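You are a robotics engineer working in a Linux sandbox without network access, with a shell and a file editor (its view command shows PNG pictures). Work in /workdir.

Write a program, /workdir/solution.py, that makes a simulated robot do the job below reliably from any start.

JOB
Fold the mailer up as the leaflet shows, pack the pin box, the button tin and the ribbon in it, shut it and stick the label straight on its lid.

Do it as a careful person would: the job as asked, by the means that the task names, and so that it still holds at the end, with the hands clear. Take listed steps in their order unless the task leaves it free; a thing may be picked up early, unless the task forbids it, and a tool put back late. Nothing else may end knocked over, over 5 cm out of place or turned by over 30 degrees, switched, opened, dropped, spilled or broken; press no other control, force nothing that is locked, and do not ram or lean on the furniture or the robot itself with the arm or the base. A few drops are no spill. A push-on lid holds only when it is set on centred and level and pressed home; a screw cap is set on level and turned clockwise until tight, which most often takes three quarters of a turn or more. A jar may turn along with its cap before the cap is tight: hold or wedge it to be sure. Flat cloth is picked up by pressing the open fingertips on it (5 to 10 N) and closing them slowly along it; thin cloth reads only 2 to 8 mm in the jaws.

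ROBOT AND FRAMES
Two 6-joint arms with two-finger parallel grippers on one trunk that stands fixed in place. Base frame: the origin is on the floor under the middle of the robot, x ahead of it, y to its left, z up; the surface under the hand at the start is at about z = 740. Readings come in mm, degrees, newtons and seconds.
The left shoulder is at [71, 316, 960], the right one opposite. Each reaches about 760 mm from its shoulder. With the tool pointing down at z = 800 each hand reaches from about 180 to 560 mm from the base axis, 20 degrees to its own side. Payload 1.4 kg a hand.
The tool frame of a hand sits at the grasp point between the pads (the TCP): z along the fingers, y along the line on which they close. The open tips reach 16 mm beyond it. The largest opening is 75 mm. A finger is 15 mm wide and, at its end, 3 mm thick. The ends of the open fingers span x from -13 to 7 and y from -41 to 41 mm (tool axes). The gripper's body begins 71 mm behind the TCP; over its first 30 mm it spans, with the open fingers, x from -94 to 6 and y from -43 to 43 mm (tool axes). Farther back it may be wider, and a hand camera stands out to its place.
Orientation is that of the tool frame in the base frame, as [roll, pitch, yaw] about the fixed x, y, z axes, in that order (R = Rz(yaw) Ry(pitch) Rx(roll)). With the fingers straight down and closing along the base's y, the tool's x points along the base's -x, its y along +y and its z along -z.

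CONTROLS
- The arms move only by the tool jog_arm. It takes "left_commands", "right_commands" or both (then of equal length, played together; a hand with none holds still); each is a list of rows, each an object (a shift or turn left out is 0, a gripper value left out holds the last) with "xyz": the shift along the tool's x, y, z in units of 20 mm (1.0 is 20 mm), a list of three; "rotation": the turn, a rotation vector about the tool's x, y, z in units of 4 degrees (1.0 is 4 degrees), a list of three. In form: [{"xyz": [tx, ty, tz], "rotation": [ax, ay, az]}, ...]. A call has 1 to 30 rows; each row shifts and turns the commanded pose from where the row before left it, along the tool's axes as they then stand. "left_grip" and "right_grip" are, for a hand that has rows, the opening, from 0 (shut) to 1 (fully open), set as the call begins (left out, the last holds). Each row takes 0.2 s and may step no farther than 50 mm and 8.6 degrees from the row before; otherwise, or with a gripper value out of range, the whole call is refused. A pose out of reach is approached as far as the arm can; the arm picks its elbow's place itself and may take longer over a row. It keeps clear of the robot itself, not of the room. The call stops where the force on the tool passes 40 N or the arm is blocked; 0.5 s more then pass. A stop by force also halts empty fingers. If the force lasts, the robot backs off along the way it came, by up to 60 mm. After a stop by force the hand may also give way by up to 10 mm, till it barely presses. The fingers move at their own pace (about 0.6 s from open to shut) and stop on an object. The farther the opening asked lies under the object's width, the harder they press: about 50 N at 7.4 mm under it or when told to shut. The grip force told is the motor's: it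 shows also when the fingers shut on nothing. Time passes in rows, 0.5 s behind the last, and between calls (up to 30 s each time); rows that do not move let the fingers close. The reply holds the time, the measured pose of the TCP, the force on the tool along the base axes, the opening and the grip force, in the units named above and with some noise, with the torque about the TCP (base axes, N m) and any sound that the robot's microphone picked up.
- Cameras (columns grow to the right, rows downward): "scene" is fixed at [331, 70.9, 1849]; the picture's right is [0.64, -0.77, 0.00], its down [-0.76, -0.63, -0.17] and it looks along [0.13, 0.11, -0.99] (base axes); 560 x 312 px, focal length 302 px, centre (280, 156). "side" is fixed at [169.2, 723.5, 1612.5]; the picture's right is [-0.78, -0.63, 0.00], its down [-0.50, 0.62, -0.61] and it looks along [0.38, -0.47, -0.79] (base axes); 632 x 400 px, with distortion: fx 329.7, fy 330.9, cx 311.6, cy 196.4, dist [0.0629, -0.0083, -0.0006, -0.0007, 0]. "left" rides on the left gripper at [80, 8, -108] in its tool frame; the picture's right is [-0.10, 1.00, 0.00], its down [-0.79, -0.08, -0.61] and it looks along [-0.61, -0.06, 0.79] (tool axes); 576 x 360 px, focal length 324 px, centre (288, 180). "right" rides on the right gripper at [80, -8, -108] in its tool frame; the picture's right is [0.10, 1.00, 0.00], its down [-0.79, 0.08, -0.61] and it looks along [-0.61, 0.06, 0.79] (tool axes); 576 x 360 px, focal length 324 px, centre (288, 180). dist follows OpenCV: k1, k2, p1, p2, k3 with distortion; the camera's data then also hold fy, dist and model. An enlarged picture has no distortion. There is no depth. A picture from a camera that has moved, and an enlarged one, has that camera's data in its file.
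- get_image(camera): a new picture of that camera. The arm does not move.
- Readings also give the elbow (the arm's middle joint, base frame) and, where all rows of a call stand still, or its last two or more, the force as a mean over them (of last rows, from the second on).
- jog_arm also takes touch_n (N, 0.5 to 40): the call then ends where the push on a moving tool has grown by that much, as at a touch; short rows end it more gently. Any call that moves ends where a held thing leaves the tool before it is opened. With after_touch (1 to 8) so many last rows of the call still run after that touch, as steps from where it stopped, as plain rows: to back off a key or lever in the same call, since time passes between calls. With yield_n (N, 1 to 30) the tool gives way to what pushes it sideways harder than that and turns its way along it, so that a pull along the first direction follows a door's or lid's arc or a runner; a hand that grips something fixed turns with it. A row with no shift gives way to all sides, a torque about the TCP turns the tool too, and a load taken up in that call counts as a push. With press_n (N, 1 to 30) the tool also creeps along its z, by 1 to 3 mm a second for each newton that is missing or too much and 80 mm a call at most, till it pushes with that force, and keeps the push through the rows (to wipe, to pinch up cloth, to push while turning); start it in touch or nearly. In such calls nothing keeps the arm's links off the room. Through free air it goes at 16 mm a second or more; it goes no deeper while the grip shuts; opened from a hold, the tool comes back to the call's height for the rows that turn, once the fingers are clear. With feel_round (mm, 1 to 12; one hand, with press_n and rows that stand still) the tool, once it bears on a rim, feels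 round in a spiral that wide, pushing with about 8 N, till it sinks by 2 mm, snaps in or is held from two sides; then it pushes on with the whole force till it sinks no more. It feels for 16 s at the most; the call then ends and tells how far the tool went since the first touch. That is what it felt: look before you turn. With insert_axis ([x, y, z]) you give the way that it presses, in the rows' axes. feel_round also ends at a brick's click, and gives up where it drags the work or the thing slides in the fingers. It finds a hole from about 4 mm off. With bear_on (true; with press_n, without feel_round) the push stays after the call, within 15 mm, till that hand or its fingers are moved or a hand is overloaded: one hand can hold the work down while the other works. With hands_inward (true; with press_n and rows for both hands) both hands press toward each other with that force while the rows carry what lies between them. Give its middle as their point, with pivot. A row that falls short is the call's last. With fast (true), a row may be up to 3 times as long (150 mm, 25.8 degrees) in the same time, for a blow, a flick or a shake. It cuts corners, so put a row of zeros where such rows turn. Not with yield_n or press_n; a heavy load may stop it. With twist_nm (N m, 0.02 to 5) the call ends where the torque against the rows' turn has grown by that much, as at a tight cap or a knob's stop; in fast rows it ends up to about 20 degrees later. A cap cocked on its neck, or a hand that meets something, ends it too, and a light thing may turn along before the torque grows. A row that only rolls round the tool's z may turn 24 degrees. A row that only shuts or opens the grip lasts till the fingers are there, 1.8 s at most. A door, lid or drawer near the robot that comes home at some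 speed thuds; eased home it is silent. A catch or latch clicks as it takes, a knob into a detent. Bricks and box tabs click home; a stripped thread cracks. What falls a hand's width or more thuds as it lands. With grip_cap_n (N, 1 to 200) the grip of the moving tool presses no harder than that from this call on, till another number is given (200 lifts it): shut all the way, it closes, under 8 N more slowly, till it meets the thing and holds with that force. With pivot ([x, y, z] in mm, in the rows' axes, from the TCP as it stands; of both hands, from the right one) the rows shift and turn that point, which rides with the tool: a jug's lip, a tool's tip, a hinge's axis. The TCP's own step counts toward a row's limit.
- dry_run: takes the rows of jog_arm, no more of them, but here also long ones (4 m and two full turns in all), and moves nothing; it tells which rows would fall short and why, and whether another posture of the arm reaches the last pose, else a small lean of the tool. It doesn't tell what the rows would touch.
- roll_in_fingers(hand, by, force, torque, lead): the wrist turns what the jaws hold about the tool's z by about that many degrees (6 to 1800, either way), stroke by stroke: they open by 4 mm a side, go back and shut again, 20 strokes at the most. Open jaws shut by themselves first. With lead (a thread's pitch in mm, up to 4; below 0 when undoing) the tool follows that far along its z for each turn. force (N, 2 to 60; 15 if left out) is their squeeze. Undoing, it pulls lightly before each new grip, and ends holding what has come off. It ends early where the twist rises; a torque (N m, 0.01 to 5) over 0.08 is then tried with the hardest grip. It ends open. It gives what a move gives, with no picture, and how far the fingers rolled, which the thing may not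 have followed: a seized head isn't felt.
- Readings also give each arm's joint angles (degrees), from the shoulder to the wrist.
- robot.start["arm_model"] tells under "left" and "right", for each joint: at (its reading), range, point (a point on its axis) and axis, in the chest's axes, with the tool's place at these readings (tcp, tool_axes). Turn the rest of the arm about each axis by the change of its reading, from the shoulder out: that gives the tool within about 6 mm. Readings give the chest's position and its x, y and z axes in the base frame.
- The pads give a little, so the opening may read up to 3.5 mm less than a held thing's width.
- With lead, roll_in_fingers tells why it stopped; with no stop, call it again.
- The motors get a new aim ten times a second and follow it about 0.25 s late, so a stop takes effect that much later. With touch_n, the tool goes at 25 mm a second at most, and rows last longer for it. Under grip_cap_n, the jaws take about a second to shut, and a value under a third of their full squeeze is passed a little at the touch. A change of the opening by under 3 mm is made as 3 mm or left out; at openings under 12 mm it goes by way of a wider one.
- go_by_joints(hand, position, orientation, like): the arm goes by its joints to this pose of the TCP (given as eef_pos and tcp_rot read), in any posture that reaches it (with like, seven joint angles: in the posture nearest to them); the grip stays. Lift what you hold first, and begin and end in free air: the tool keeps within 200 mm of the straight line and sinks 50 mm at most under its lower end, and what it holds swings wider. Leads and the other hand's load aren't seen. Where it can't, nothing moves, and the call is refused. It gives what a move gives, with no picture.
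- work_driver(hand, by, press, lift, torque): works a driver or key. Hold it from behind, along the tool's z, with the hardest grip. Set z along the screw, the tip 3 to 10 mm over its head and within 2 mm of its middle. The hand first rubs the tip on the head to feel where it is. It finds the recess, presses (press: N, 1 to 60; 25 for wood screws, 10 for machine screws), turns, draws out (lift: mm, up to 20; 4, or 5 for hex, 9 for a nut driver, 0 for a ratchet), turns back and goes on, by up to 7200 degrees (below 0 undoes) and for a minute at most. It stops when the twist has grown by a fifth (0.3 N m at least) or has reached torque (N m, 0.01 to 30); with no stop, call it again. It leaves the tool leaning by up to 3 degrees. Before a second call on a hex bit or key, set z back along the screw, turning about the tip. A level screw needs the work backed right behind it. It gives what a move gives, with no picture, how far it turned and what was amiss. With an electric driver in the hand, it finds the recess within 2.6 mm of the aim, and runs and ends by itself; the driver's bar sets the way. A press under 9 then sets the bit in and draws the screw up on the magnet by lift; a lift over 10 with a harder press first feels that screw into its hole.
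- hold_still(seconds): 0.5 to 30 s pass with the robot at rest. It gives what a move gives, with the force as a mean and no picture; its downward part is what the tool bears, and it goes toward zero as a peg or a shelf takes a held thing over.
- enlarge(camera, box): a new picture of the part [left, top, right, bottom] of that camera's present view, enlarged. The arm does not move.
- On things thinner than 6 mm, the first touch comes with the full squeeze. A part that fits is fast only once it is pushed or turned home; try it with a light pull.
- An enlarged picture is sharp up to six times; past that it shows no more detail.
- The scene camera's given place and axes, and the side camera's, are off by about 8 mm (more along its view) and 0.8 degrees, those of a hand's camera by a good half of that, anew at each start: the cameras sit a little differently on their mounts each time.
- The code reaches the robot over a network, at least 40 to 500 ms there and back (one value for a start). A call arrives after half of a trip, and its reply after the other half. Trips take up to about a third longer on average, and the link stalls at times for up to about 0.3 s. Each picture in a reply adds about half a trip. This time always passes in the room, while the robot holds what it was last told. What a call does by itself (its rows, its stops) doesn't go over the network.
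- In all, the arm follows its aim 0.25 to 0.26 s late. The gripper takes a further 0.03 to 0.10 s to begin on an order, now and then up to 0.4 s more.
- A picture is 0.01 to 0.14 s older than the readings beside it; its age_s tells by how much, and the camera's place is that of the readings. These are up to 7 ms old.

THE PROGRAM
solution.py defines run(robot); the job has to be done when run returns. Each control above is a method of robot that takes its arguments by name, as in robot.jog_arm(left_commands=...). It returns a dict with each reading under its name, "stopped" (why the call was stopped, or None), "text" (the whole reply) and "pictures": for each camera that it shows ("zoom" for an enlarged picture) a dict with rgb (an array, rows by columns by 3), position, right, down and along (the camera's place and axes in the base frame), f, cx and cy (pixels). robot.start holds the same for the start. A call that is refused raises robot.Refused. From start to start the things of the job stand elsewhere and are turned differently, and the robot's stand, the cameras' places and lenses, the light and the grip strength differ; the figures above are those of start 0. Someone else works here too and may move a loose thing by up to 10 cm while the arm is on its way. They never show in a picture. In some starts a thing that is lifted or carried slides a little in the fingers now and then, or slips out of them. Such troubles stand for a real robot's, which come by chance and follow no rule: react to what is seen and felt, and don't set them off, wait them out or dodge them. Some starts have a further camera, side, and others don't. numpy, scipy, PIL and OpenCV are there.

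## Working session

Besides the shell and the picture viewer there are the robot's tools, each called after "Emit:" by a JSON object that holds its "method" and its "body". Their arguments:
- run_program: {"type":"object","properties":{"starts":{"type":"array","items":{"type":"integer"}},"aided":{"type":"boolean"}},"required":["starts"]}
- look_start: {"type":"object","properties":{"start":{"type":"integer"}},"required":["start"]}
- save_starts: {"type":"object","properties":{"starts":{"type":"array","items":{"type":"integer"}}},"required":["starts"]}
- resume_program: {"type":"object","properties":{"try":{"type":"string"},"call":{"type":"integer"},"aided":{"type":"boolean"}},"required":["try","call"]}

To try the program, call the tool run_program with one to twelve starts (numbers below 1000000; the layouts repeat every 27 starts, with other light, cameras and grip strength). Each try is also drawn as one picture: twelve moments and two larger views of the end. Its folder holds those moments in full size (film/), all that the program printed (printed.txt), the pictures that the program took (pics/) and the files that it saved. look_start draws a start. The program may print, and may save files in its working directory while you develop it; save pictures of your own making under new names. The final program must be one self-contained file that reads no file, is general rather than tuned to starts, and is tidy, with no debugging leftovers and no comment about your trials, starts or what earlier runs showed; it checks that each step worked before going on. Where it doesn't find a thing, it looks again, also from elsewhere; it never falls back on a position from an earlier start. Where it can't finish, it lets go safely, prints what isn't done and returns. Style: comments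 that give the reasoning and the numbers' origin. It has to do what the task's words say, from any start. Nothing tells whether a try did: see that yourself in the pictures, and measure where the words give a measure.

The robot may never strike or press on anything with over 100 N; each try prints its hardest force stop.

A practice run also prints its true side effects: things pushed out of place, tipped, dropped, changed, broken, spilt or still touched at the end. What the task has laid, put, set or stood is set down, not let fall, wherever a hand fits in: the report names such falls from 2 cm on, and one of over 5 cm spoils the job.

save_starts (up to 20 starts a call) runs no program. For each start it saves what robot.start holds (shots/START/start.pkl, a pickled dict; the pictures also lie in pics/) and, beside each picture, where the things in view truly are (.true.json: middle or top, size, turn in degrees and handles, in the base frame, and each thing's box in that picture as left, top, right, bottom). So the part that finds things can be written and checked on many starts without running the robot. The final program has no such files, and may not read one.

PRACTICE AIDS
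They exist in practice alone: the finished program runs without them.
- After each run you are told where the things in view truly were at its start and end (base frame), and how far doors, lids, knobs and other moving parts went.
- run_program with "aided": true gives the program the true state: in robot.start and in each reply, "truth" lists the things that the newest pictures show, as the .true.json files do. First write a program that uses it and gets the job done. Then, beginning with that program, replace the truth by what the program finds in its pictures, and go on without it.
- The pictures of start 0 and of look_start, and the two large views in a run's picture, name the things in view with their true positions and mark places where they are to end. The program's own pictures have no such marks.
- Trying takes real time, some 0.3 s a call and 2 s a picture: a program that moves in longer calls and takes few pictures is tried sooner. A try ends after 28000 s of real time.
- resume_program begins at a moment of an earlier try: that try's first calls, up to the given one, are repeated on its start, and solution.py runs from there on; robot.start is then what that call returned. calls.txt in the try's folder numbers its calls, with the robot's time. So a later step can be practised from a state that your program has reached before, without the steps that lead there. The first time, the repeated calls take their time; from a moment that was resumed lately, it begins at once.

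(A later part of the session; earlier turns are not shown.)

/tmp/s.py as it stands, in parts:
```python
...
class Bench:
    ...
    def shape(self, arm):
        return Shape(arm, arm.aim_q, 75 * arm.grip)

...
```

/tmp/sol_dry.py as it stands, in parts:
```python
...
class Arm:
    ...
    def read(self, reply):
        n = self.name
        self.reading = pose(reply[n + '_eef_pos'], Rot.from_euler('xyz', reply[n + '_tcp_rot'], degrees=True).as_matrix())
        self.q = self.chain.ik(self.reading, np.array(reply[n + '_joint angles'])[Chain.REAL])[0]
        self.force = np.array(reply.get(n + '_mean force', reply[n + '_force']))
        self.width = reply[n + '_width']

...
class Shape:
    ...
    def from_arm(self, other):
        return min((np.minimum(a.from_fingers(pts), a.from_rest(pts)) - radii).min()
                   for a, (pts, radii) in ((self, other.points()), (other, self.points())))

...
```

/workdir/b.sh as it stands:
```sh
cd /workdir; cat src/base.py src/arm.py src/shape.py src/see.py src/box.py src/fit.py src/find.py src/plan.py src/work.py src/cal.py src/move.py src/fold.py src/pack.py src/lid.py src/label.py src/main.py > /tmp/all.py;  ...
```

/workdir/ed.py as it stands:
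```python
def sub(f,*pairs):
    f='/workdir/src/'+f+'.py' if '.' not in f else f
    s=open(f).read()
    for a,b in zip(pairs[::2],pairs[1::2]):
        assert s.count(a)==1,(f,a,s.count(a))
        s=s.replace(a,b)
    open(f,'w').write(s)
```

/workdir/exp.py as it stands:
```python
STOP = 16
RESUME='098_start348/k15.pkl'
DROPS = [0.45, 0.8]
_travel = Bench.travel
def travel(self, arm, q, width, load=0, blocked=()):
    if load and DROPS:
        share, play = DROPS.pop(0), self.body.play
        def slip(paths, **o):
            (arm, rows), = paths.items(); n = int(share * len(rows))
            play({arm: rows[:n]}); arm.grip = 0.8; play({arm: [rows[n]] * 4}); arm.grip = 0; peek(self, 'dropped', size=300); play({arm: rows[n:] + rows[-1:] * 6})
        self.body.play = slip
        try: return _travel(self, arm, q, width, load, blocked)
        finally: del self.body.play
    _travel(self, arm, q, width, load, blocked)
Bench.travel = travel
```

Emit:
{"method": "resume_program", "body": {"try": "098_start348", "call": 1139, "aided": true}}

```text
start 348: the program ran to its end; ended at 2552 s after 266 calls; force stops 0; side effects: parcel ribbon was dropped, not set down; picture: runs/102_start348/film.png
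truly, at the start (base frame, mm): mailer middle [293.0, 13.0, 741.0], turned -67.0 degrees; pin box middle [345.0, 350.0, 756.0], turned -89.0 degrees; mailer inside top [297.0, 14.0, 743.0], turned -67.0 degrees; button tin middle [267.0, 356.0, 756.0], turned -107.0 degrees; ribbon middle [422.0, 343.0, 756.0], turned -75.0 degrees; label middle [438.0, -186.0, 815.0], turned -95.0 degrees; parts board middle [345.0, 350.0, 744.0], turned -95.0 degrees; mailer front wall middle [221.0, -18.0, 741.0], turned to 0.0 degrees (shut 90.0, open 0.0); mailer right front ear middle [265.0, -120.0, 741.0], turned to -0.0 degrees (shut 90.0, open 0.0); mailer right outer wall middle [342.0, -102.0, 741.0], turned to -0.0 degrees (shut 90.0, open 0.0); mailer left inner wall middle [219.0, 188.0, 741.0], turned to -0.0 degrees (shut 90.0, open 0.0); mailer left lid wing middle [398.0, 170.0, 741.0], turned to 0.0 degrees (shut 90.0, open 0.0); mailer back wall middle [367.0, 44.0, 741.0], turned to -0.0 degrees (shut 90.0, open 0.0); mailer left back ear middle [322.0, 146.0, 741.0], turned to 0.0 degrees (shut 90.0, open 0.0); mailer right wall top middle [355.0, -133.0, 741.0], turned to -0.0 degrees (shut 90.0, open 0.0); mailer left wall top middle [232.0, 158.0, 741.0], turned to -0.0 degrees (shut 90.0, open 0.0)
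truly, at the end (base frame, mm): mailer middle [393.0, 51.0, 741.0], turned -100.0 degrees; pin box middle [382.0, 3.0, 751.0], turned 163.0 degrees; mailer inside top [397.0, 50.0, 743.0], turned -100.0 degrees; button tin middle [409.0, 53.0, 751.0], turned 165.0 degrees; ribbon middle [394.0, 122.0, 767.0], turned -8.0 degrees; label middle [438.0, -186.0, 815.0], turned -95.0 degrees; parts board middle [341.0, 350.0, 744.0], turned -95.0 degrees; mailer left lid wing middle [461.0, 145.0, 850.0], turned to 1.2 degrees (shut 90.0, open 0.0); label feeder middle [481.0, -189.0, 777.0], turned -95.0 degrees; mailer left wall top middle [409.0, 140.0, 803.0], turned to 80.3 degrees (shut 90.0, open 0.0); mailer right lid wing middle [424.0, -60.0, 850.0], turned to 1.1 degrees (shut 90.0, open 0.0); mailer left front ear middle [382.0, 145.0, 771.0], turned to 89.4 degrees (shut 90.0, open 0.0); mailer left outer wall middle [410.0, 143.0, 772.0], turned to 89.6 degrees (shut 90.0, open 0.0); mailer left inner wall middle [409.0, 136.0, 774.0], turned to 98.9 degrees (shut 90.0, open 0.0); mailer left back ear middle [437.0, 135.0, 771.0], turned to 89.4 degrees (shut 90.0, open 0.0); mailer right wall top middle [377.0, -38.0, 803.0], turned to 79.4 degrees (shut 90.0, open 0.0)
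truly, parts that move: mailer front wall turns from 90 (shut) to 0 (open) degrees: 0 at the start, 0 to 89.9 on the way, 89.8 at the end; mailer right front ear turns from 90 (shut) to 0 (open) degrees: -0 at the start, -0 to 89.4 on the way, 89.4 at the end; mailer right outer wall turns from 90 (shut) to 0 (open) degrees: -0 at the start, -0 to 89.6 on the way, 89.6 at the end; mailer left inner wall turns from 90 (shut) to 0 (open) degrees: -0 at the start, -0 to 98.9 on the way, 98.9 at the end; mailer left lid wing turns from 90 (shut) to 0 (open) degrees: 0 at the start, 0 to 1.2 on the way, 1.2 at the end; mailer back wall turns from 90 (shut) to 0 (open) degrees: -0 at the start, -0 to 89.4 on the way, 89.4 at the end; mailer left back ear turns from 90 (shut) to 0 (open) degrees: 0 at the start, 0 to 89.4 on the way, 89.4 at the end; mailer right wall top turns from 90 (shut) to 0 (open) degrees: -0 at the start, -0 to 79.4 on the way, 79.4 at the end
Stopped: the ribbon is nowhere to be seen.
```

```bash
cd /workdir && grep -v "head pan" runs/102_start348/log.txt | sed 's/  */ /g; s/[lr][fb]e=[0-9]* //g; s/; the commanded.*//; s/[LR]O=90 //g; s/ @.*//; s/F=[0-9]* B=[0-9]* //; s/[LR][TI]=[0-9()]* //g' | cut -c1-130 | head -42
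```

```text
SAVED k15 call 1140
== pack the ribbon #0 call 1140 real 1 cpu 0
 * 12.8 left 1 {place: [-46, -11], tilt: 0, roll: 3} things:-2 card:-0
 * 0.0 left 1 {turned: 90, tilt: 31} 
 (1146) ribbon left 0.75 at [418. 343. 748.] by [ 0.8 -2.5 0. ] err [ 1.8 -3.8] 0.0
 [1158] dropped: F=90 | M 0.1 -0.5 0.0
 <1161> 0.37 at [391. 54.] -100 err -0.4 0.3 -0.1 
 TROUBLE the ribbon slipped out of the jaws
 <1168> 0.36 at [391. 54.] -100 err -0.2 0.4 0.0 | LI=100
 (1171) ribbon left 0.08 at [399. 113. 743.] by [ 12.5 -10.1 0. ] err [ 0.6 -124.5] -0.0
 (1173) ribbon left 0.43 at [407. -84. 740.] by [-0.5 0.5 0. ] err [ 8.5 -321.1] 0.0
 (1177) ribbon right 0.05 at [398. 115. 743.] by [14.5 -8.8 0. ] err [ -0.5 -122.3] -0.0
 (1179) ribbon right 0.80 at [398. 240. 740.] by [0.5 0.5 0. ] err [-0.7 2.4] 0.0
 (1181) ribbon scene 0.79 at [399. 237. 740.] by [ 1.3 -2.5 0. ] err [ 0.6 -0.1] 0.0
 (1184) button tin left 0.66 at [406. 54. 743.] by [0.7 0.7 0. ] err [-0.4 -2. ] -0.0
 (1187) pin box left 0.66 at [377. 5. 743.] by [ 0. -0.1 0. ] err [-2.1 -1. ] 0.0
 (1188) ribbon scene 0.78 at [399. 237. 740.] by [-0.5 0. 0. ] err [ 0.1 -0.1] 0.0
 (1189) board scene 0.33 at [342. 357. 740.] by [9.4 3.2 0.5] err [6.2 4. ] 0.3
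== pack the ribbon #1 call 1189 real 66 cpu 6
 * 13.2 left 1 {place: [-46, -7], tilt: 3, roll: 0} things:-4 card:-2
 * 0.0 left 1 {turned: 75, tilt: 31} 
 (1197) ribbon left 0.59 at [399. 234. 740.] by [ 0.6 -2.5 0. ] err [ 0.7 -2.6] 0.0
 (1206) heard: thud
 [1207] dropped: | M 0.2 -0.4 -0.0
 <1210> 0.40 at [391. 54.] -100 err -0.3 0.1 -0.1 
 TROUBLE the ribbon slipped out of the jaws
 <1217> 0.33 at [391. 54.] -100 err -0.1 0.5 -0.0 | LI=99
 (1220) ribbon left 0.34 at [390. 113. 743.] by [13.2 0.5 0. ] err [ -0.8 -11.5] -0.0
 (1222) ribbon left 0.36 at [399. -92. 740.] by [-2.5 -8.8 0. ] err [ 8.2 -216.8] 0.0
 (1226) ribbon right 0.36 at [391. 117. 743.] by [17. -1.1 0. ] err [ 0.1 -7.5] -0.0
 (1228) ribbon right 0.36 at [390. 118. 743.] by [8. 1.2 0. ] err [-0.2 -7.4] 0.0
 (1229) ribbon right 0.30 at [ 807. -161. 740.] by [16.5 -9.2 0. ] err [ 416.1 -286.2] 0.0
 (1230) ribbon right 0.25 at [328. 123. 740.] by [-0.1 2.6 0. ] err [-62.8 -2.4] 0.0
 (1231) left hand out of reach, approached as far as the arm can: row 16 (row 16: the arm would meet the other arm; short by 9.0 m
 (1235) left hand out of reach, approached as far as the arm can: row 30 (row 30: the arm would meet the other arm; short by 17.0 
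 (1239) left hand out of reach, approached as far as the arm can: row 29 (row 29: the arm would meet the other arm; short by 10.0 
 (1245) ribbon scene 0.28 at [393. 114. 743.] by [13. -3.3 0. ] err [ 2.9 -11.1] -0.0
 (1247) ribbon scene 0.28 at [393. 114. 743.] by [ 4.3 -0.5 0. ] err [ 2.8 -10.9] 0.0
 (1248) ribbon scene 0.45 at [435. 569. 740.] by [2.5 0. 0. ] err [ 44.7 444. ] 0.0
 (1249) ribbon left 0.04 at [391. 86. 743.] by [-14.3 3.5 0. ] err [ 0.7 -39.1] -0.0
 (1251) ribbon left 0.25 at [407. 24. 743.] by [ 3.2 -5.5 0. ] err [ 16.1 -101.2] 0.0
 (1252) ribbon left 0.43 at [ 451. -347. 740.] by [ 0. -6.2 0. ] err [ 60.7 -472.2] 0.0
```

```bash
cd /workdir && PYTHONPATH=. python3 - <<'EOF'
from ed import sub
sub('plan', "            out['arm'] = shape.from_arm(self.other) - 8\n", "            out['arm'] = (shape.from_arm(self.other) - 8) / 2       # in passing, the robot's own check wants twice the berth\n")
EOF
echo "STOP = None" > exp.py; sh b.sh; cp solution.py /tmp/sol_dry.py; SEED=4 SOL=/tmp/sol_dry.py timeout 570 python3 dry.py 0 11 16 25 26 3
```

```text
11: 102s calls 505 sim 1092s moves 5 tries 24 troubles 3 staged 0 
0: 151s calls 544 sim 1198s moves 6 tries 26 troubles 4 staged 1 
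25: 103s calls 592 sim 1272s moves 12 tries 25 troubles 4 staged 1 
16: 197s calls 587 sim 1318s moves 11 tries 27 troubles 4 staged 0 
3: 148s calls 586 sim 1303s moves 11 tries 24 troubles 3 staged 0 
26: 213s calls 632 sim 1428s moves 13 tries 25 troubles 4 staged 1 
```

```bash
cd /workdir && grep -h TROUBLE /tmp/dry/{0,11,16,25,26,3}.txt | cut -c1-110 | sort | uniq -c; grep -n "width" dry.py
```

```text
      6   TROUBLE the button tin does not come out of the jaws @do>set_down self.set_down(put)
      1   TROUBLE the hands have no room for it @make_room>strokes_of return strokes_of(NO_PLAN)
      9   TROUBLE the pin box does not come out of the jaws @do>set_down self.set_down(put)
      6   TROUBLE the ribbon does not come out of the jaws @do>set_down self.set_down(put)
13:            r.update({n+'_eef_pos':T[:3,3],n+'_tcp_rot':Rot.from_matrix(T[:3,:3]).as_euler('xyz',degrees=True),n+'_joint angles':np.insert(a.aim_q,2,0),n+'_force':np.zeros(3),n+'_width':max(s.hold,a.grip*75)})
40:def go(b,s,*keys,**k): b.body.robot.r.w=keys[0].width-1; return _go(b,s,*keys,**k)
```

```bash
cd /workdir && grep -n "hold" dry.py
```

```text
8:    def __init__(s,i): s.start=pickle.load(open(f'/workdir/shots/{i}/start.pkl','rb')); s.i=i; s.rows=0; s.hold=2.3
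13:            r.update({n+'_eef_pos':T[:3,3],n+'_tcp_rot':Rot.from_matrix(T[:3,:3]).as_euler('xyz',degrees=True),n+'_joint angles':np.insert(a.aim_q,2,0),n+'_force':np.zeros(3),n+'_width':max(s.hold,a.grip*75)})
17:        if 'grip_cap_n' in k: s.hold=s.w if k['grip_cap_n']==GENTLE else 2.3
19:    def hold_still(s,**k): return s.rep()
```

```bash
cd /workdir && python3 - <<'EOF'
s=open('dry.py').read()
s=s.replace("        if 'grip_cap_n' in k: s.hold=","        if any(75*k.get(n+'_grip',0)>s.hold+2 for n in ('left','right')): s.hold=2.3\n        if 'grip_cap_n' in k: s.hold=")
open('dry.py','w').write(s)
EOF
SEED=4 SOL=/tmp/sol_dry.py timeout 570 python3 dry.py 11 2
```

```text
11: 105s calls 481 sim 1047s moves 5 tries 24 troubles 0 staged 0 
2: 115s calls 476 sim 1098s moves 3 tries 25 troubles 0 staged 0 
```

Emit:
{"method": "run_program", "body": {"starts": [1080,1081,1083,1085,1095,1096,1097,1100,1101,1103,1105,1106], "aided": true}}

```text
start 1080: the program ran to its end; ended at 2432 s after 1309 calls; force stops 0; side effects: none; picture: runs/103_start1080/film.png
truly, at the start (base frame, mm): mailer middle [471.0, 129.0, 741.0], turned -121.0 degrees; pin box middle [587.0, 434.0, 756.0], turned -75.0 degrees; mailer inside top [474.0, 127.0, 743.0], turned -121.0 degrees; button tin middle [510.0, 422.0, 756.0], turned -93.0 degrees; ribbon middle [664.0, 447.0, 756.0], turned -61.0 degrees; label middle [552.0, -229.0, 815.0], turned -67.0 degrees; mailer right front ear middle [346.0, 74.0, 741.0], turned to -0.0 degrees (shut 90.0, open 0.0); mailer right inner wall middle [372.0, -35.0, 741.0], turned to -0.0 degrees (shut 90.0, open 0.0); mailer right wall top middle [389.0, -7.0, 741.0], turned to -0.0 degrees (shut 90.0,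 open 0.0); mailer right outer wall middle [407.0, 22.0, 741.0], turned to -0.0 degrees (shut 90.0, open 0.0); mailer front wall middle [403.0, 170.0, 741.0], turned to 0.0 degrees (shut 90.0, open 0.0); mailer right back ear middle [480.0, -7.0, 741.0], turned to 0.0 degrees (shut 90.0, open 0.0); mailer left front ear middle [461.0, 264.0, 741.0], turned to -0.0 degrees (shut 90.0, open 0.0); mailer back wall middle [539.0, 87.0, 741.0], turned to -0.0 degrees (shut 90.0, open 0.0); mailer left outer wall middle [535.0, 235.0, 741.0], turned to -0.0 degrees (shut 90.0, open 0.0); mailer right lid wing middle [551.0, -42.0, 741.0], turned to 0.0 degrees (shut 90.0, open 0.0)
truly, at the end (base frame, mm): mailer middle [420.0, 114.0, 741.0], turned -82.0 degrees; pin box middle [427.0, 59.0, 751.0], turned 0.0 degrees; mailer inside top [424.0, 114.0, 743.0], turned -82.0 degrees; button tin middle [436.0, 115.0, 751.0], turned -12.0 degrees; ribbon middle [406.0, 158.0, 751.0], turned -69.0 degrees; label middle [420.0, 113.0, 802.0], turned -82.0 degrees; mailer left wall top middle [407.0, 203.0, 802.0], turned to 93.1 degrees (shut 90.0, open 0.0); mailer left outer wall middle [407.0, 206.0, 772.0], turned to 89.6 degrees (shut 90.0, open 0.0); mailer left front ear middle [380.0, 199.0, 771.0], turned to 89.4 degrees (shut 90.0, open 0.0); mailer left inner wall middle [408.0, 199.0, 772.0], turned to 86.2 degrees (shut 90.0, open 0.0); mailer left lid wing middle [410.0, 194.0, 778.0], turned to 94.5 degrees (shut 90.0, open 0.0); mailer left back ear middle [434.0, 207.0, 770.0], turned to 89.4 degrees (shut 90.0, open 0.0); label feeder middle [591.0, -212.0, 777.0], turned -67.0 degrees; mailer right wall top middle [432.0, 24.0, 802.0], turned to 93.9 degrees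 (shut 90.0, open 0.0); parts board middle [587.0, 442.0, 744.0], turned -82.0 degrees; mailer right front ear middle [404.0, 21.0, 771.0], turned to 89.4 degrees (shut 90.0, open 0.0)
truly, parts that move: mailer right front ear turns from 90 (shut) to 0 (open) degrees: -0 at the start, -0 to 145 on the way, 89.4 at the end; mailer right inner wall turns from 90 (shut) to 0 (open) degrees: -0 at the start, -0 to 135 on the way, 85.4 at the end; mailer right wall top turns from 90 (shut) to 0 (open) degrees: -0 at the start, -0.6 to 94.8 on the way, 93.9 at the end; mailer right outer wall turns from 90 (shut) to 0 (open) degrees: -0 at the start, -0.1 to 90.5 on the way, 89.6 at the end; mailer front wall turns from 90 (shut) to 0 (open) degrees: 0 at the start, -0.5 to 123.8 on the way, 89.2 at the end; mailer right back ear turns from 90 (shut) to 0 (open) degrees: 0 at the start, -50.2 to 146.3 on the way, 89.4 at the end; mailer left front ear turns from 90 (shut) to 0 (open) degrees: -0 at the start, -11 to 142.9 on the way, 89.4 at the end; mailer back wall turns from 90 (shut) to 0 (open) degrees: -0 at the start, -0 to 149.4 on the way, 91.3 at the end
Done: the mailer is folded, packed, shut and labelled.

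start 1081: the program ran to its end; ended at 2364 s after 1308 calls; force stops 0; side effects: none; picture: runs/103_start1081/film.png
truly, at the start (base frame, mm): mailer middle [318.0, -38.0, 741.0], turned -77.0 degrees; pin box middle [526.0, 271.0, 756.0], turned 11.0 degrees; mailer inside top [322.0, -38.0, 743.0], turned -77.0 degrees; button tin middle [533.0, 193.0, 756.0], turned -7.0 degrees; ribbon middle [519.0, 349.0, 756.0], turned 25.0 degrees; label middle [453.0, -290.0, 815.0], turned -70.0 degrees; mailer front wall middle [241.0, -57.0, 741.0], turned to 0.0 degrees (shut 90.0, open 0.0); mailer right front ear middle [268.0, -165.0, 741.0], turned to -0.0 degrees (shut 90.0, open 0.0); mailer right outer wall middle [347.0, -159.0, 741.0], turned to -0.0 degrees (shut 90.0, open 0.0); mailer back wall middle [396.0, -20.0, 741.0], turned to -0.0 degrees (shut 90.0, open 0.0); mailer right wall top middle [355.0, -192.0, 741.0], turned to -0.0 degrees (shut 90.0, open 0.0); mailer left front ear middle [217.0, 52.0, 741.0], turned to -0.0 degrees (shut 90.0, open 0.0); mailer right back ear middle [420.0, -129.0, 741.0], turned to 0.0 degrees (shut 90.0, open 0.0); mailer left outer wall middle [290.0, 82.0, 741.0], turned to -0.0 degrees (shut 90.0, open 0.0); mailer right inner wall middle [362.0, -224.0, 741.0], turned to -0.0 degrees (shut 90.0, open 0.0); mailer left back ear middle [369.0, 88.0, 741.0], turned to 0.0 degrees (shut 90.0, open 0.0)
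truly, at the end (base frame, mm): mailer middle [419.0, 128.0, 741.0], turned -87.0 degrees; pin box middle [415.0, 78.0, 751.0], turned -1.0 degrees; mailer inside top [423.0, 128.0, 743.0], turned -87.0 degrees; button tin middle [432.0, 133.0, 751.0], turned 87.0 degrees; ribbon middle [407.0, 175.0, 751.0], turned -73.0 degrees; label middle [420.0, 127.0, 802.0], turned -87.0 degrees; mailer left wall top middle [414.0, 218.0, 802.0], turned to 94.0 degrees (shut 90.0, open 0.0); label feeder middle [493.0, -275.0, 777.0], turned -70.0 degrees; mailer left front ear middle [386.0, 216.0, 771.0], turned to 89.4 degrees (shut 90.0, open 0.0); mailer left outer wall middle [414.0, 221.0, 772.0], turned to 89.6 degrees (shut 90.0, open 0.0); mailer left inner wall middle [414.0, 214.0, 772.0], turned to 85.3 degrees (shut 90.0, open 0.0); mailer left lid wing middle [416.0, 206.0, 778.0], turned to 98.7 degrees (shut 90.0, open 0.0); mailer left back ear middle [441.0, 219.0, 770.0], turned to 89.4 degrees (shut 90.0, open 0.0); mailer lid middle [419.0, 128.0, 800.0], turned to 91.5 degrees (shut 90.0, open 0.0); parts board middle [552.0, 272.0, 744.0], turned 5.0 degrees; mailer front wall middle [369.0, 125.0, 772.0], turned to 89.2 degrees (shut 90.0, open 0.0)
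truly, parts that move: mailer front wall turns from 90 (shut) to 0 (open) degrees: 0 at the start, 0 to 131.1 on the way, 89.2 at the end; mailer right front ear turns from 90 (shut) to 0 (open) degrees: -0 at the start, -29.3 to 146 on the way, 89.4 at the end; mailer right outer wall turns from 90 (shut) to 0 (open) degrees: -0 at the start, -0.1 to 90.5 on the way, 89.6 at the end; mailer back wall turns from 90 (shut) to 0 (open) degrees: -0 at the start, -0 to 150.6 on the way, 91.3 at the end; mailer right wall top turns from 90 (shut) to 0 (open) degrees: -0 at the start, -0 to 94.9 on the way, 93.7 at the end; mailer left front ear turns from 90 (shut) to 0 (open) degrees: -0 at the start, -0 to 148.5 on the way, 89.4 at the end; mailer right back ear turns from 90 (shut) to 0 (open) degrees: 0 at the start, -50.5 to 147.5 on the way, 89.4 at the end; mailer left outer wall turns from 90 (shut) to 0 (open) degrees: -0 at the start, -0.1 to 90.5 on the way, 89.6 at the end
Done: the mailer is folded, packed, shut and labelled.

start 1083: the program ran to its end; ended at 2938 s after 1627 calls; force stops 3, the hardest at 40 N; side effects: none; picture: runs/103_start1083/film.png
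truly, at the start (base frame, mm): mailer middle [325.0, 150.0, 741.0], turned -77.0 degrees; pin box middle [336.0, 497.0, 756.0], turned 18.0 degrees; mailer inside top [329.0, 150.0, 743.0], turned -77.0 degrees; button tin middle [352.0, 421.0, 756.0], turned 0.0 degrees; ribbon middle [320.0, 574.0, 756.0], turned 32.0 degrees; label middle [489.0, -176.0, 815.0], turned -44.0 degrees; mailer right front ear middle [274.0, 24.0, 741.0], turned to -0.0 degrees (shut 90.0, open 0.0); mailer right outer wall middle [353.0, 29.0, 741.0], turned to -0.0 degrees (shut 90.0, open 0.0); mailer right wall top middle [360.0, -4.0, 741.0], turned to -0.0 degrees (shut 90.0, open 0.0); mailer front wall middle [248.0, 132.0, 741.0], turned to 0.0 degrees (shut 90.0, open 0.0); mailer right inner wall middle [368.0, -36.0, 741.0], turned to -0.0 degrees (shut 90.0, open 0.0); mailer right back ear middle [426.0, 59.0, 741.0], turned to 0.0 degrees (shut 90.0, open 0.0); mailer back wall middle [403.0, 167.0, 741.0], turned to -0.0 degrees (shut 90.0, open 0.0); parts board middle [336.0, 497.0, 744.0], turned 12.0 degrees; mailer left front ear middle [224.0, 240.0, 741.0], turned to -0.0 degrees (shut 90.0, open 0.0); mailer right lid wing middle [502.0, 83.0, 741.0], turned to 0.0 degrees (shut 90.0, open 0.0)
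truly, at the end (base frame, mm): mailer middle [383.0, -150.0, 741.0], turned -87.0 degrees; pin box middle [382.0, -202.0, 751.0], turned -2.0 degrees; mailer inside top [387.0, -150.0, 743.0], turned -87.0 degrees; button tin middle [393.0, -148.0, 751.0], turned 62.0 degrees; ribbon middle [364.0, -102.0, 751.0], turned 95.0 degrees; label middle [377.0, -151.0, 802.0], turned -87.0 degrees; mailer right wall top middle [388.0, -240.0, 802.0], turned to 93.1 degrees (shut 90.0, open 0.0); mailer right lid wing middle [389.0, -232.0, 778.0], turned to 91.5 degrees (shut 90.0, open 0.0); mailer right front ear middle [360.0, -242.0, 771.0], turned to 89.4 degrees (shut 90.0, open 0.0); mailer right outer wall middle [388.0, -244.0, 772.0], turned to 89.6 degrees (shut 90.0, open 0.0); mailer right inner wall middle [387.0, -237.0, 772.0], turned to 86.3 degrees (shut 90.0, open 0.0); mailer right back ear middle [415.0, -239.0, 770.0], turned to 89.4 degrees (shut 90.0, open 0.0); mailer lid middle [383.0, -150.0, 800.0], turned to 91.5 degrees (shut 90.0, open 0.0); mailer front wall middle [333.0, -153.0, 772.0], turned to 89.2 degrees (shut 90.0, open 0.0); mailer tuck flap middle [336.0, -153.0, 771.0], turned to 88.1 degrees (shut 90.0, open 0.0); mailer back wall middle [431.0, -148.0, 772.0], turned to 91.3 degrees (shut 90.0, open 0.0)
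truly, parts that move: mailer right front ear turns from 90 (shut) to 0 (open) degrees: -0 at the start, -35.5 to 144.9 on the way, 89.4 at the end; mailer right outer wall turns from 90 (shut) to 0 (open) degrees: -0 at the start, -0.1 to 90.5 on the way, 89.6 at the end; mailer right wall top turns from 90 (shut) to 0 (open) degrees: -0 at the start, -0.3 to 95 on the way, 93.1 at the end; mailer front wall turns from 90 (shut) to 0 (open) degrees: 0 at the start, 0 to 136.4 on the way, 89.2 at the end; mailer right inner wall turns from 90 (shut) to 0 (open) degrees: -0 at the start, -0.3 to 110.3 on the way, 86.3 at the end; mailer right back ear turns from 90 (shut) to 0 (open) degrees: 0 at the start, -15 to 147 on the way, 89.4 at the end; mailer back wall turns from 90 (shut) to 0 (open) degrees: -0 at the start, -0 to 147.8 on the way, 91.3 at the end; mailer left front ear turns from 90 (shut) to 0 (open) degrees: -0 at the start, -1.3 to 147.6 on the way, 89.4 at the end
Done: the mailer is folded, packed, shut and labelled.

start 1085: the program ran to its end; ended at 2404 s after 1334 calls; force stops 0; side effects: none; picture: runs/103_start1085/film.png
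truly, at the start (base frame, mm): mailer middle [362.0, 95.0, 741.0], turned -105.0 degrees; pin box middle [592.0, 403.0, 756.0], turned 53.0 degrees; mailer inside top [366.0, 94.0, 743.0], turned -105.0 degrees; button tin middle [649.0, 350.0, 756.0], turned 35.0 degrees; ribbon middle [535.0, 456.0, 756.0], turned 67.0 degrees; label middle [527.0, -161.0, 815.0], turned -96.0 degrees; mailer right front ear middle [257.0, 8.0, 741.0], turned to -0.0 degrees (shut 90.0, open 0.0); mailer right wall top middle [320.0, -57.0, 741.0], turned to -0.0 degrees (shut 90.0, open 0.0); mailer right outer wall middle [329.0, -25.0, 741.0], turned to -0.0 degrees (shut 90.0, open 0.0); mailer right inner wall middle [311.0, -89.0, 741.0], turned to -0.0 degrees (shut 90.0, open 0.0); mailer right back ear middle [408.0, -33.0, 741.0], turned to 0.0 degrees (shut 90.0, open 0.0); mailer front wall middle [286.0, 116.0, 741.0], turned to -0.0 degrees (shut 90.0, open 0.0); mailer left inner wall middle [413.0, 279.0, 741.0], turned to -0.0 degrees (shut 90.0, open 0.0); mailer left front ear middle [317.0, 223.0, 741.0], turned to -0.0 degrees (shut 90.0, open 0.0); mailer left wall top middle [404.0, 247.0, 741.0], turned to -0.0 degrees (shut 90.0, open 0.0); mailer back wall middle [439.0, 74.0, 741.0], turned to -0.0 degrees (shut 90.0, open 0.0)
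truly, at the end (base frame, mm): mailer middle [408.0, 175.0, 741.0], turned -84.0 degrees; pin box middle [410.0, 122.0, 751.0], turned 2.0 degrees; mailer inside top [412.0, 175.0, 743.0], turned -84.0 degrees; button tin middle [429.0, 165.0, 751.0], turned 54.0 degrees; ribbon middle [398.0, 219.0, 751.0], turned 129.0 degrees; label middle [409.0, 174.0, 802.0], turned -84.0 degrees; mailer left wall top middle [400.0, 265.0, 802.0], turned to 93.0 degrees (shut 90.0, open 0.0); mailer left front ear middle [372.0, 262.0, 771.0], turned to 89.4 degrees (shut 90.0, open 0.0); mailer left outer wall middle [399.0, 268.0, 772.0], turned to 89.6 degrees (shut 90.0, open 0.0); mailer left inner wall middle [400.0, 261.0, 772.0], turned to 86.3 degrees (shut 90.0, open 0.0); mailer left lid wing middle [402.0, 255.0, 778.0], turned to 94.1 degrees (shut 90.0, open 0.0); mailer left back ear middle [427.0, 267.0, 770.0], turned to 89.4 degrees (shut 90.0, open 0.0); label feeder middle [569.0, -165.0, 777.0], turned -97.0 degrees; mailer lid middle [409.0, 175.0, 800.0], turned to 91.5 degrees (shut 90.0, open 0.0); mailer front wall middle [359.0, 170.0, 772.0], turned to 89.2 degrees (shut 90.0, open 0.0); mailer tuck flap middle [362.0, 170.0, 771.0], turned to 88.1 degrees (shut 90.0, open 0.0)
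truly, parts that move: mailer right front ear turns from 90 (shut) to 0 (open) degrees: -0 at the start, -0 to 145 on the way, 89.4 at the end; mailer right wall top turns from 90 (shut) to 0 (open) degrees: -0 at the start, -0.1 to 94.9 on the way, 93.4 at the end; mailer right outer wall turns from 90 (shut) to 0 (open) degrees: -0 at the start, -0 to 90.4 on the way, 89.6 at the end; mailer right inner wall turns from 90 (shut) to 0 (open) degrees: -0 at the start, -0.4 to 135.9 on the way, 86 at the end; mailer right back ear turns from 90 (shut) to 0 (open) degrees: 0 at the start, -17.1 to 154.6 on the way, 89.4 at the end; mailer front wall turns from 90 (shut) to 0 (open) degrees: -0 at the start, -0 to 130.9 on the way, 89.2 at the end; mailer left inner wall turns from 90 (shut) to 0 (open) degrees: -0 at the start, -0 to 137.5 on the way, 86.3 at the end; mailer left front ear turns from 90 (shut) to 0 (open) degrees: -0 at the start, -38.3 to 148.7 on the way, 89.4 at the end
Done: the mailer is folded, packed, shut and labelled.

start 1095: the program ran to its end; ended at 2167 s after 1155 calls; force stops 0; side effects: none; picture: runs/103_start1095/film.png
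truly, at the start (base frame, mm): mailer middle [471.0, 67.0, 741.0], turned -111.0 degrees; pin box middle [381.0, 319.0, 756.0], turned 67.0 degrees; mailer inside top [475.0, 66.0, 743.0], turned -111.0 degrees; button tin middle [449.0, 281.0, 756.0], turned 49.0 degrees; ribbon middle [313.0, 357.0, 756.0], turned 81.0 degrees; label middle [668.0, -270.0, 815.0], turned -75.0 degrees; parts board middle [381.0, 319.0, 744.0], turned 61.0 degrees; mailer left front ear middle [439.0, 199.0, 741.0], turned to -0.0 degrees (shut 90.0, open 0.0); mailer right front ear middle [358.0, -8.0, 741.0], turned to -0.0 degrees (shut 90.0, open 0.0); mailer front wall middle [397.0, 96.0, 741.0], turned to 0.0 degrees (shut 90.0, open 0.0); mailer right inner wall middle [402.0, -111.0, 741.0], turned to -0.0 degrees (shut 90.0, open 0.0); mailer right wall top middle [414.0, -80.0, 741.0], turned to -0.0 degrees (shut 90.0, open 0.0); mailer right outer wall middle [426.0, -49.0, 741.0], turned to -0.0 degrees (shut 90.0, open 0.0); mailer left outer wall middle [516.0, 183.0, 741.0], turned to -0.0 degrees (shut 90.0, open 0.0); mailer left wall top middle [528.0, 214.0, 741.0], turned to -0.0 degrees (shut 90.0, open 0.0); mailer left inner wall middle [540.0, 245.0, 741.0], turned to -0.0 degrees (shut 90.0, open 0.0)
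truly, at the end (base frame, mm): mailer middle [452.0, -19.0, 741.0], turned -88.0 degrees; pin box middle [448.0, -67.0, 751.0], turned -3.0 degrees; mailer inside top [456.0, -18.0, 743.0], turned -88.0 degrees; button tin middle [469.0, -13.0, 751.0], turned 137.0 degrees; ribbon middle [434.0, 29.0, 751.0], turned 159.0 degrees; label middle [449.0, -21.0, 802.0], turned -88.0 degrees; parts board middle [378.0, 323.0, 744.0], turned 61.0 degrees; mailer right wall top middle [456.0, -109.0, 802.0], turned to 94.0 degrees (shut 90.0, open 0.0); mailer right front ear middle [428.0, -110.0, 771.0], turned to 89.4 degrees (shut 90.0, open 0.0); mailer right outer wall middle [456.0, -112.0, 772.0], turned to 89.6 degrees (shut 90.0, open 0.0); mailer right inner wall middle [456.0, -105.0, 772.0], turned to 85.4 degrees (shut 90.0, open 0.0); mailer right lid wing middle [457.0, -99.0, 778.0], turned to 94.9 degrees (shut 90.0, open 0.0); mailer right back ear middle [483.0, -108.0, 770.0], turned to 89.4 degrees (shut 90.0, open 0.0); mailer lid middle [452.0, -19.0, 800.0], turned to 91.5 degrees (shut 90.0, open 0.0); mailer left wall top middle [448.0, 71.0, 802.0], turned to 94.3 degrees (shut 90.0, open 0.0); mailer front wall middle [403.0, -21.0, 772.0], turned to 89.2 degrees (shut 90.0, open 0.0)
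truly, parts that move: mailer left front ear turns from 90 (shut) to 0 (open) degrees: -0 at the start, -0 to 143.7 on the way, 89.4 at the end; mailer right front ear turns from 90 (shut) to 0 (open) degrees: -0 at the start, -41.4 to 140.3 on the way, 89.4 at the end; mailer front wall turns from 90 (shut) to 0 (open) degrees: 0 at the start, 0 to 131.2 on the way, 89.2 at the end; mailer right inner wall turns from 90 (shut) to 0 (open) degrees: -0 at the start, -0.1 to 136.3 on the way, 85.4 at the end; mailer right wall top turns from 90 (shut) to 0 (open) degrees: -0 at the start, -0 to 94.9 on the way, 94 at the end; mailer right outer wall turns from 90 (shut) to 0 (open) degrees: -0 at the start, -0.1 to 90.4 on the way, 89.6 at the end; mailer left outer wall turns from 90 (shut) to 0 (open) degrees: -0 at the start, -0.1 to 90.4 on the way, 89.6 at the end; mailer left wall top turns from 90 (shut) to 0 (open) degrees: -0 at the start, -0 to 94.9 on the way, 94.3 at the end
Done: the mailer is folded, packed, shut and labelled.

start 1096: the program ran to its end; ended at 2010 s after 1197 calls; force stops 0; side effects: none; picture: runs/103_start1096/film.png
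truly, at the start (base frame, mm): mailer middle [300.0, 124.0, 741.0], turned -87.0 degrees; pin box middle [498.0, 426.0, 756.0], turned 108.0 degrees; mailer inside top [304.0, 124.0, 743.0], turned -87.0 degrees; button tin middle [574.0, 443.0, 756.0], turned 90.0 degrees; ribbon middle [422.0, 410.0, 756.0], turned 122.0 degrees; label middle [448.0, -204.0, 815.0], turned -91.0 degrees; mailer right outer wall middle [307.0, 0.0, 741.0], turned to -0.0 degrees (shut 90.0, open 0.0); mailer right wall top middle [309.0, -34.0, 741.0], turned to -0.0 degrees (shut 90.0, open 0.0); mailer right front ear middle [228.0, 9.0, 741.0], turned to -0.0 degrees (shut 90.0, open 0.0); mailer right inner wall middle [310.0, -66.0, 741.0], turned to -0.0 degrees (shut 90.0, open 0.0); mailer right back ear middle [384.0, 17.0, 741.0], turned to 0.0 degrees (shut 90.0, open 0.0); mailer left inner wall middle [291.0, 315.0, 741.0], turned to -0.0 degrees (shut 90.0, open 0.0); mailer front wall middle [221.0, 120.0, 741.0], turned to 0.0 degrees (shut 90.0, open 0.0); mailer left wall top middle [292.0, 282.0, 741.0], turned to -0.0 degrees (shut 90.0, open 0.0); mailer back wall middle [380.0, 128.0, 741.0], turned to -0.0 degrees (shut 90.0, open 0.0); parts board middle [498.0, 426.0, 744.0], turned 102.0 degrees
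truly, at the end (base frame, mm): mailer middle [431.0, 155.0, 741.0], turned -88.0 degrees; pin box middle [425.0, 103.0, 751.0], turned -3.0 degrees; mailer inside top [435.0, 155.0, 743.0], turned -88.0 degrees; button tin middle [449.0, 155.0, 751.0], turned 151.0 degrees; ribbon middle [418.0, 200.0, 751.0], turned -159.0 degrees; label middle [431.0, 155.0, 802.0], turned -89.0 degrees; label feeder middle [491.0, -205.0, 777.0], turned -91.0 degrees; mailer left wall top middle [428.0, 245.0, 802.0], turned to 93.9 degrees (shut 90.0, open 0.0); mailer left front ear middle [400.0, 244.0, 771.0], turned to 89.4 degrees (shut 90.0, open 0.0); parts board middle [498.0, 426.0, 744.0], turned 102.0 degrees; mailer left outer wall middle [428.0, 248.0, 772.0], turned to 89.6 degrees (shut 90.0, open 0.0); mailer left inner wall middle [428.0, 241.0, 772.0], turned to 85.4 degrees (shut 90.0, open 0.0); mailer left lid wing middle [430.0, 233.0, 778.0], turned to 99.6 degrees (shut 90.0, open 0.0); mailer left back ear middle [455.0, 246.0, 770.0], turned to 89.4 degrees (shut 90.0, open 0.0); mailer lid middle [431.0, 155.0, 800.0], turned to 91.5 degrees (shut 90.0, open 0.0); mailer front wall middle [382.0, 153.0, 772.0], turned to 89.2 degrees (shut 90.0, open 0.0)
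truly, parts that move: mailer right outer wall turns from 90 (shut) to 0 (open) degrees: -0 at the start, -0.1 to 90.4 on the way, 89.6 at the end; mailer right wall top turns from 90 (shut) to 0 (open) degrees: -0 at the start, -0.3 to 95.2 on the way, 93.4 at the end; mailer right front ear turns from 90 (shut) to 0 (open) degrees: -0 at the start, -0 to 144.8 on the way, 89.4 at the end; mailer right inner wall turns from 90 (shut) to 0 (open) degrees: -0 at the start, -0 to 135.9 on the way, 85.9 at the end; mailer right back ear turns from 90 (shut) to 0 (open) degrees: 0 at the start, -51.9 to 142.7 on the way, 89.4 at the end; mailer left inner wall turns from 90 (shut) to 0 (open) degrees: -0 at the start, -0.1 to 136.4 on the way, 85.4 at the end; mailer front wall turns from 90 (shut) to 0 (open) degrees: 0 at the start, 0 to 131.1 on the way, 89.2 at the end; mailer left wall top turns from 90 (shut) to 0 (open) degrees: -0 at the start, -0.3 to 95.2 on the way, 93.9 at the end
Done: the mailer is folded, packed, shut and labelled.

start 1097: the program ran to its end; ended at 2238 s after 1260 calls; force stops 0; side effects: none; picture: runs/103_start1097/film.png
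truly, at the start (base frame, mm): mailer middle [478.0, -97.0, 741.0], turned -44.0 degrees; pin box middle [571.0, 300.0, 756.0], turned 54.0 degrees; mailer inside top [481.0, -94.0, 743.0], turned -44.0 degrees; button tin middle [629.0, 248.0, 756.0], turned 36.0 degrees; ribbon middle [513.0, 352.0, 756.0], turned 68.0 degrees; label middle [577.0, -338.0, 815.0], turned -120.0 degrees; mailer left front ear middle [344.0, -75.0, 741.0], turned to -0.0 degrees (shut 90.0, open 0.0); mailer front wall middle [423.0, -154.0, 741.0], turned to 0.0 degrees (shut 90.0, open 0.0); mailer left outer wall middle [389.0, -10.0, 741.0], turned to -0.0 degrees (shut 90.0, open 0.0); mailer left wall top middle [365.0, 13.0, 741.0], turned to -0.0 degrees (shut 90.0, open 0.0); mailer left inner wall middle [341.0, 36.0, 741.0], turned to -0.0 degrees (shut 90.0, open 0.0); mailer right front ear middle [504.0, -230.0, 741.0], turned to -0.0 degrees (shut 90.0, open 0.0); mailer left back ear middle [453.0, 37.0, 741.0], turned to 0.0 degrees (shut 90.0, open 0.0); mailer back wall middle [534.0, -40.0, 741.0], turned to -0.0 degrees (shut 90.0, open 0.0); mailer right outer wall middle [567.0, -183.0, 741.0], turned to -0.0 degrees (shut 90.0, open 0.0); mailer right wall top middle [591.0, -207.0, 741.0], turned to -0.0 degrees (shut 90.0, open 0.0)
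truly, at the end (base frame, mm): mailer middle [420.0, 26.0, 741.0], turned -89.0 degrees; pin box middle [414.0, -21.0, 751.0], turned -5.0 degrees; mailer inside top [424.0, 27.0, 743.0], turned -89.0 degrees; button tin middle [435.0, 24.0, 751.0], turned 94.0 degrees; ribbon middle [408.0, 75.0, 751.0], turned 160.0 degrees; label middle [422.0, 24.0, 802.0], turned -90.0 degrees; mailer left wall top middle [419.0, 117.0, 802.0], turned to 93.7 degrees (shut 90.0, open 0.0); mailer left front ear middle [391.0, 116.0, 771.0], turned to 89.4 degrees (shut 90.0, open 0.0); mailer left outer wall middle [419.0, 120.0, 772.0], turned to 89.6 degrees (shut 90.0, open 0.0); mailer left inner wall middle [419.0, 113.0, 772.0], turned to 85.6 degrees (shut 90.0, open 0.0); mailer left lid wing middle [421.0, 106.0, 778.0], turned to 96.2 degrees (shut 90.0, open 0.0); mailer right wall top middle [422.0, -64.0, 802.0], turned to 93.9 degrees (shut 90.0, open 0.0); mailer left back ear middle [446.0, 117.0, 770.0], turned to 89.4 degrees (shut 90.0, open 0.0); parts board middle [571.0, 300.0, 744.0], turned 48.0 degrees; mailer right front ear middle [394.0, -64.0, 771.0], turned to 89.4 degrees (shut 90.0, open 0.0); label feeder middle [614.0, -359.0, 777.0], turned -120.0 degrees
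truly, parts that move: mailer left front ear turns from 90 (shut) to 0 (open) degrees: -0 at the start, -0.1 to 149 on the way, 89.4 at the end; mailer front wall turns from 90 (shut) to 0 (open) degrees: 0 at the start, 0 to 132.1 on the way, 89.2 at the end; mailer left outer wall turns from 90 (shut) to 0 (open) degrees: -0 at the start, -0.1 to 90.4 on the way, 89.6 at the end; mailer left wall top turns from 90 (shut) to 0 (open) degrees: -0 at the start, -0 to 94.9 on the way, 93.7 at the end; mailer left inner wall turns from 90 (shut) to 0 (open) degrees: -0 at the start, -0 to 133 on the way, 85.6 at the end; mailer right front ear turns from 90 (shut) to 0 (open) degrees: -0 at the start, -38 to 146.7 on the way, 89.4 at the end; mailer left back ear turns from 90 (shut) to 0 (open) degrees: 0 at the start, -52 to 149.8 on the way, 89.4 at the end; mailer back wall turns from 90 (shut) to 0 (open) degrees: -0 at the start, -0.1 to 152.4 on the way, 91.3 at the end
Done: the mailer is folded, packed, shut and labelled.

start 1100: the program ran to its end; ended at 2531 s after 1364 calls; force stops 0; side effects: none; picture: runs/103_start1100/film.png
truly, at the start (base frame, mm): mailer middle [258.0, 156.0, 741.0], turned -104.0 degrees; pin box middle [458.0, 446.0, 756.0], turned 62.0 degrees; mailer inside top [262.0, 155.0, 743.0], turned -104.0 degrees; button tin middle [523.0, 403.0, 756.0], turned 44.0 degrees; ribbon middle [394.0, 489.0, 756.0], turned 76.0 degrees; label middle [415.0, -150.0, 815.0], turned -85.0 degrees; mailer right back ear middle [307.0, 29.0, 741.0], turned to 0.0 degrees (shut 90.0, open 0.0); mailer right outer wall middle [228.0, 36.0, 741.0], turned to -0.0 degrees (shut 90.0, open 0.0); mailer right wall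 top middle [220.0, 3.0, 741.0], turned to -0.0 degrees (shut 90.0, open 0.0); mailer right inner wall middle [212.0, -29.0, 741.0], turned to -0.0 degrees (shut 90.0, open 0.0); mailer right lid wing middle [385.0, 17.0, 741.0], turned to 0.0 degrees (shut 90.0, open 0.0); mailer right front ear middle [155.0, 67.0, 741.0], turned to -0.0 degrees (shut 90.0, open 0.0); mailer back wall middle [335.0, 137.0, 741.0], turned to -0.0 degrees (shut 90.0, open 0.0); mailer lid middle [411.0, 118.0, 741.0], turned to -0.0 degrees (shut 90.0, open 0.0); mailer front wall middle [181.0, 175.0, 741.0], turned to 0.0 degrees (shut 90.0, open 0.0); mailer tuck flap middle [483.0, 100.0, 741.0], turned to -0.0 degrees (shut 90.0, open 0.0)
truly, at the end (base frame, mm): mailer middle [433.0, 197.0, 741.0], turned -81.0 degrees; pin box middle [437.0, 146.0, 751.0], turned 4.0 degrees; mailer inside top [437.0, 197.0, 743.0], turned -81.0 degrees; button tin middle [450.0, 199.0, 751.0], turned 126.0 degrees; ribbon middle [416.0, 240.0, 751.0], turned 149.0 degrees; label middle [431.0, 198.0, 802.0], turned -82.0 degrees; label feeder middle [458.0, -147.0, 777.0], turned -85.0 degrees; mailer left wall top middle [420.0, 286.0, 802.0], turned to 91.0 degrees (shut 90.0, open 0.0); parts board middle [458.0, 446.0, 744.0], turned 56.0 degrees; mailer left front ear middle [392.0, 281.0, 771.0], turned to 89.4 degrees (shut 90.0, open 0.0); mailer left outer wall middle [419.0, 289.0, 772.0], turned to 89.5 degrees (shut 90.0, open 0.0); mailer left lid wing middle [423.0, 277.0, 778.0], turned to 92.3 degrees (shut 90.0, open 0.0); mailer left inner wall middle [420.0, 282.0, 773.0], turned to 88.3 degrees (shut 90.0, open 0.0); mailer left back ear middle [446.0, 290.0, 770.0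], turned to 89.4 degrees (shut 90.0, open 0.0); mailer lid middle [434.0, 197.0, 800.0], turned to 91.5 degrees (shut 90.0, open 0.0); mailer front wall middle [385.0, 189.0, 772.0], turned to 89.2 degrees (shut 90.0, open 0.0)
truly, parts that move: mailer right back ear turns from 90 (shut) to 0 (open) degrees: 0 at the start, -13.9 to 149.8 on the way, 89.4 at the end; mailer right outer wall turns from 90 (shut) to 0 (open) degrees: -0 at the start, -0.1 to 90.5 on the way, 89.5 at the end; mailer right wall top turns from 90 (shut) to 0 (open) degrees: -0 at the start, -0.1 to 91.7 on the way, 90.6 at the end; mailer right inner wall turns from 90 (shut) to 0 (open) degrees: -0 at the start, -0 to 131 on the way, 88.7 at the end; mailer right lid wing turns from 90 (shut) to 0 (open) degrees: 0 at the start, 0 to 162 on the way, 95.8 at the end; mailer right front ear turns from 90 (shut) to 0 (open) degrees: -0 at the start, -0 to 149.2 on the way, 89.4 at the end; mailer back wall turns from 90 (shut) to 0 (open) degrees: -0 at the start, -0 to 147.4 on the way, 91.3 at the end; mailer lid turns from 90 (shut) to 0 (open) degrees: -0 at the start, -21.6 to 91.5 on the way, 91.5 at the end
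Done: the mailer is folded, packed, shut and labelled.

start 1101: the program ran to its end; ended at 2154 s after 1156 calls; force stops 0; side effects: none; picture: runs/103_start1101/film.png
truly, at the start (base frame, mm): mailer middle [339.0, -6.0, 741.0], turned -98.0 degrees; pin box middle [589.0, 304.0, 756.0], turned 171.0 degrees; mailer inside top [343.0, -6.0, 743.0], turned -98.0 degrees; button tin middle [609.0, 379.0, 756.0], turned 153.0 degrees; ribbon middle [569.0, 229.0, 756.0], turned -175.0 degrees; label middle [474.0, -345.0, 815.0], turned -128.0 degrees; mailer right front ear middle [247.0, -105.0, 741.0], turned to -0.0 degrees (shut 90.0, open 0.0); mailer front wall middle [261.0, 5.0, 741.0], turned to 0.0 degrees (shut 90.0, open 0.0); mailer right outer wall middle [322.0, -128.0, 741.0], turned to -0.0 degrees (shut 90.0, open 0.0); mailer right wall top middle [318.0, -162.0, 741.0], turned to -0.0 degrees (shut 90.0, open 0.0); mailer right inner wall middle [313.0, -195.0, 741.0], turned to -0.0 degrees (shut 90.0, open 0.0); mailer right back ear middle [401.0, -127.0, 741.0], turned to 0.0 degrees (shut 90.0, open 0.0); mailer back wall middle [418.0, -17.0, 741.0], turned to -0.0 degrees (shut 90.0, open 0.0); mailer left front ear middle [278.0, 115.0, 741.0], turned to -0.0 degrees (shut 90.0, open 0.0); mailer left outer wall middle [357.0, 117.0, 741.0], turned to -0.0 degrees (shut 90.0, open 0.0); mailer right lid wing middle [481.0, -130.0, 741.0], turned to 0.0 degrees (shut 90.0, open 0.0)
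truly, at the end (base frame, mm): mailer middle [424.0, 26.0, 741.0], turned -90.0 degrees; pin box middle [419.0, -25.0, 751.0], turned 177.0 degrees; mailer inside top [428.0, 26.0, 743.0], turned -90.0 degrees; button tin middle [440.0, 27.0, 751.0], turned -147.0 degrees; ribbon middle [410.0, 75.0, 751.0], turned -82.0 degrees; label middle [423.0, 24.0, 802.0], turned -90.0 degrees; label feeder middle [507.0, -372.0, 777.0], turned -128.0 degrees; mailer left wall top middle [424.0, 116.0, 802.0], turned to 93.4 degrees (shut 90.0, open 0.0); mailer left front ear middle [396.0, 116.0, 771.0], turned to 89.4 degrees (shut 90.0, open 0.0); mailer left outer wall middle [424.0, 120.0, 772.0], turned to 89.6 degrees (shut 90.0, open 0.0); mailer left inner wall middle [424.0, 112.0, 772.0], turned to 86.0 degrees (shut 90.0, open 0.0); mailer left lid wing middle [425.0, 106.0, 778.0], turned to 94.7 degrees (shut 90.0, open 0.0); mailer right wall top middle [425.0, -64.0, 802.0], turned to 94.7 degrees (shut 90.0, open 0.0); mailer left back ear middle [451.0, 116.0, 770.0], turned to 89.4 degrees (shut 90.0, open 0.0); mailer right front ear middle [397.0, -64.0, 771.0], turned to 89.4 degrees (shut 90.0, open 0.0); parts board middle [589.0, 304.0, 744.0], turned 165.0 degrees
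truly, parts that move: mailer right front ear turns from 90 (shut) to 0 (open) degrees: -0 at the start, -0 to 150.3 on the way, 89.4 at the end; mailer front wall turns from 90 (shut) to 0 (open) degrees: 0 at the start, 0 to 131.9 on the way, 89.2 at the end; mailer right outer wall turns from 90 (shut) to 0 (open) degrees: -0 at the start, -0.1 to 90.4 on the way, 89.6 at the end; mailer right wall top turns from 90 (shut) to 0 (open) degrees: -0 at the start, -0 to 94.9 on the way, 94.7 at the end; mailer right inner wall turns from 90 (shut) to 0 (open) degrees: -0 at the start, -0 to 106.4 on the way, 84.6 at the end; mailer right back ear turns from 90 (shut) to 0 (open) degrees: 0 at the start, -46.9 to 136.8 on the way, 89.4 at the end; mailer back wall turns from 90 (shut) to 0 (open) degrees: -0 at the start, -0.1 to 151.2 on the way, 91.3 at the end; mailer left front ear turns from 90 (shut) to 0 (open) degrees: -0 at the start, -8.8 to 146.1 on the way, 89.4 at the end
Done: the mailer is folded, packed, shut and labelled.

start 1103: the program ran to its end; ended at 1991 s after 1184 calls; force stops 0; side effects: none; picture: runs/103_start1103/film.png
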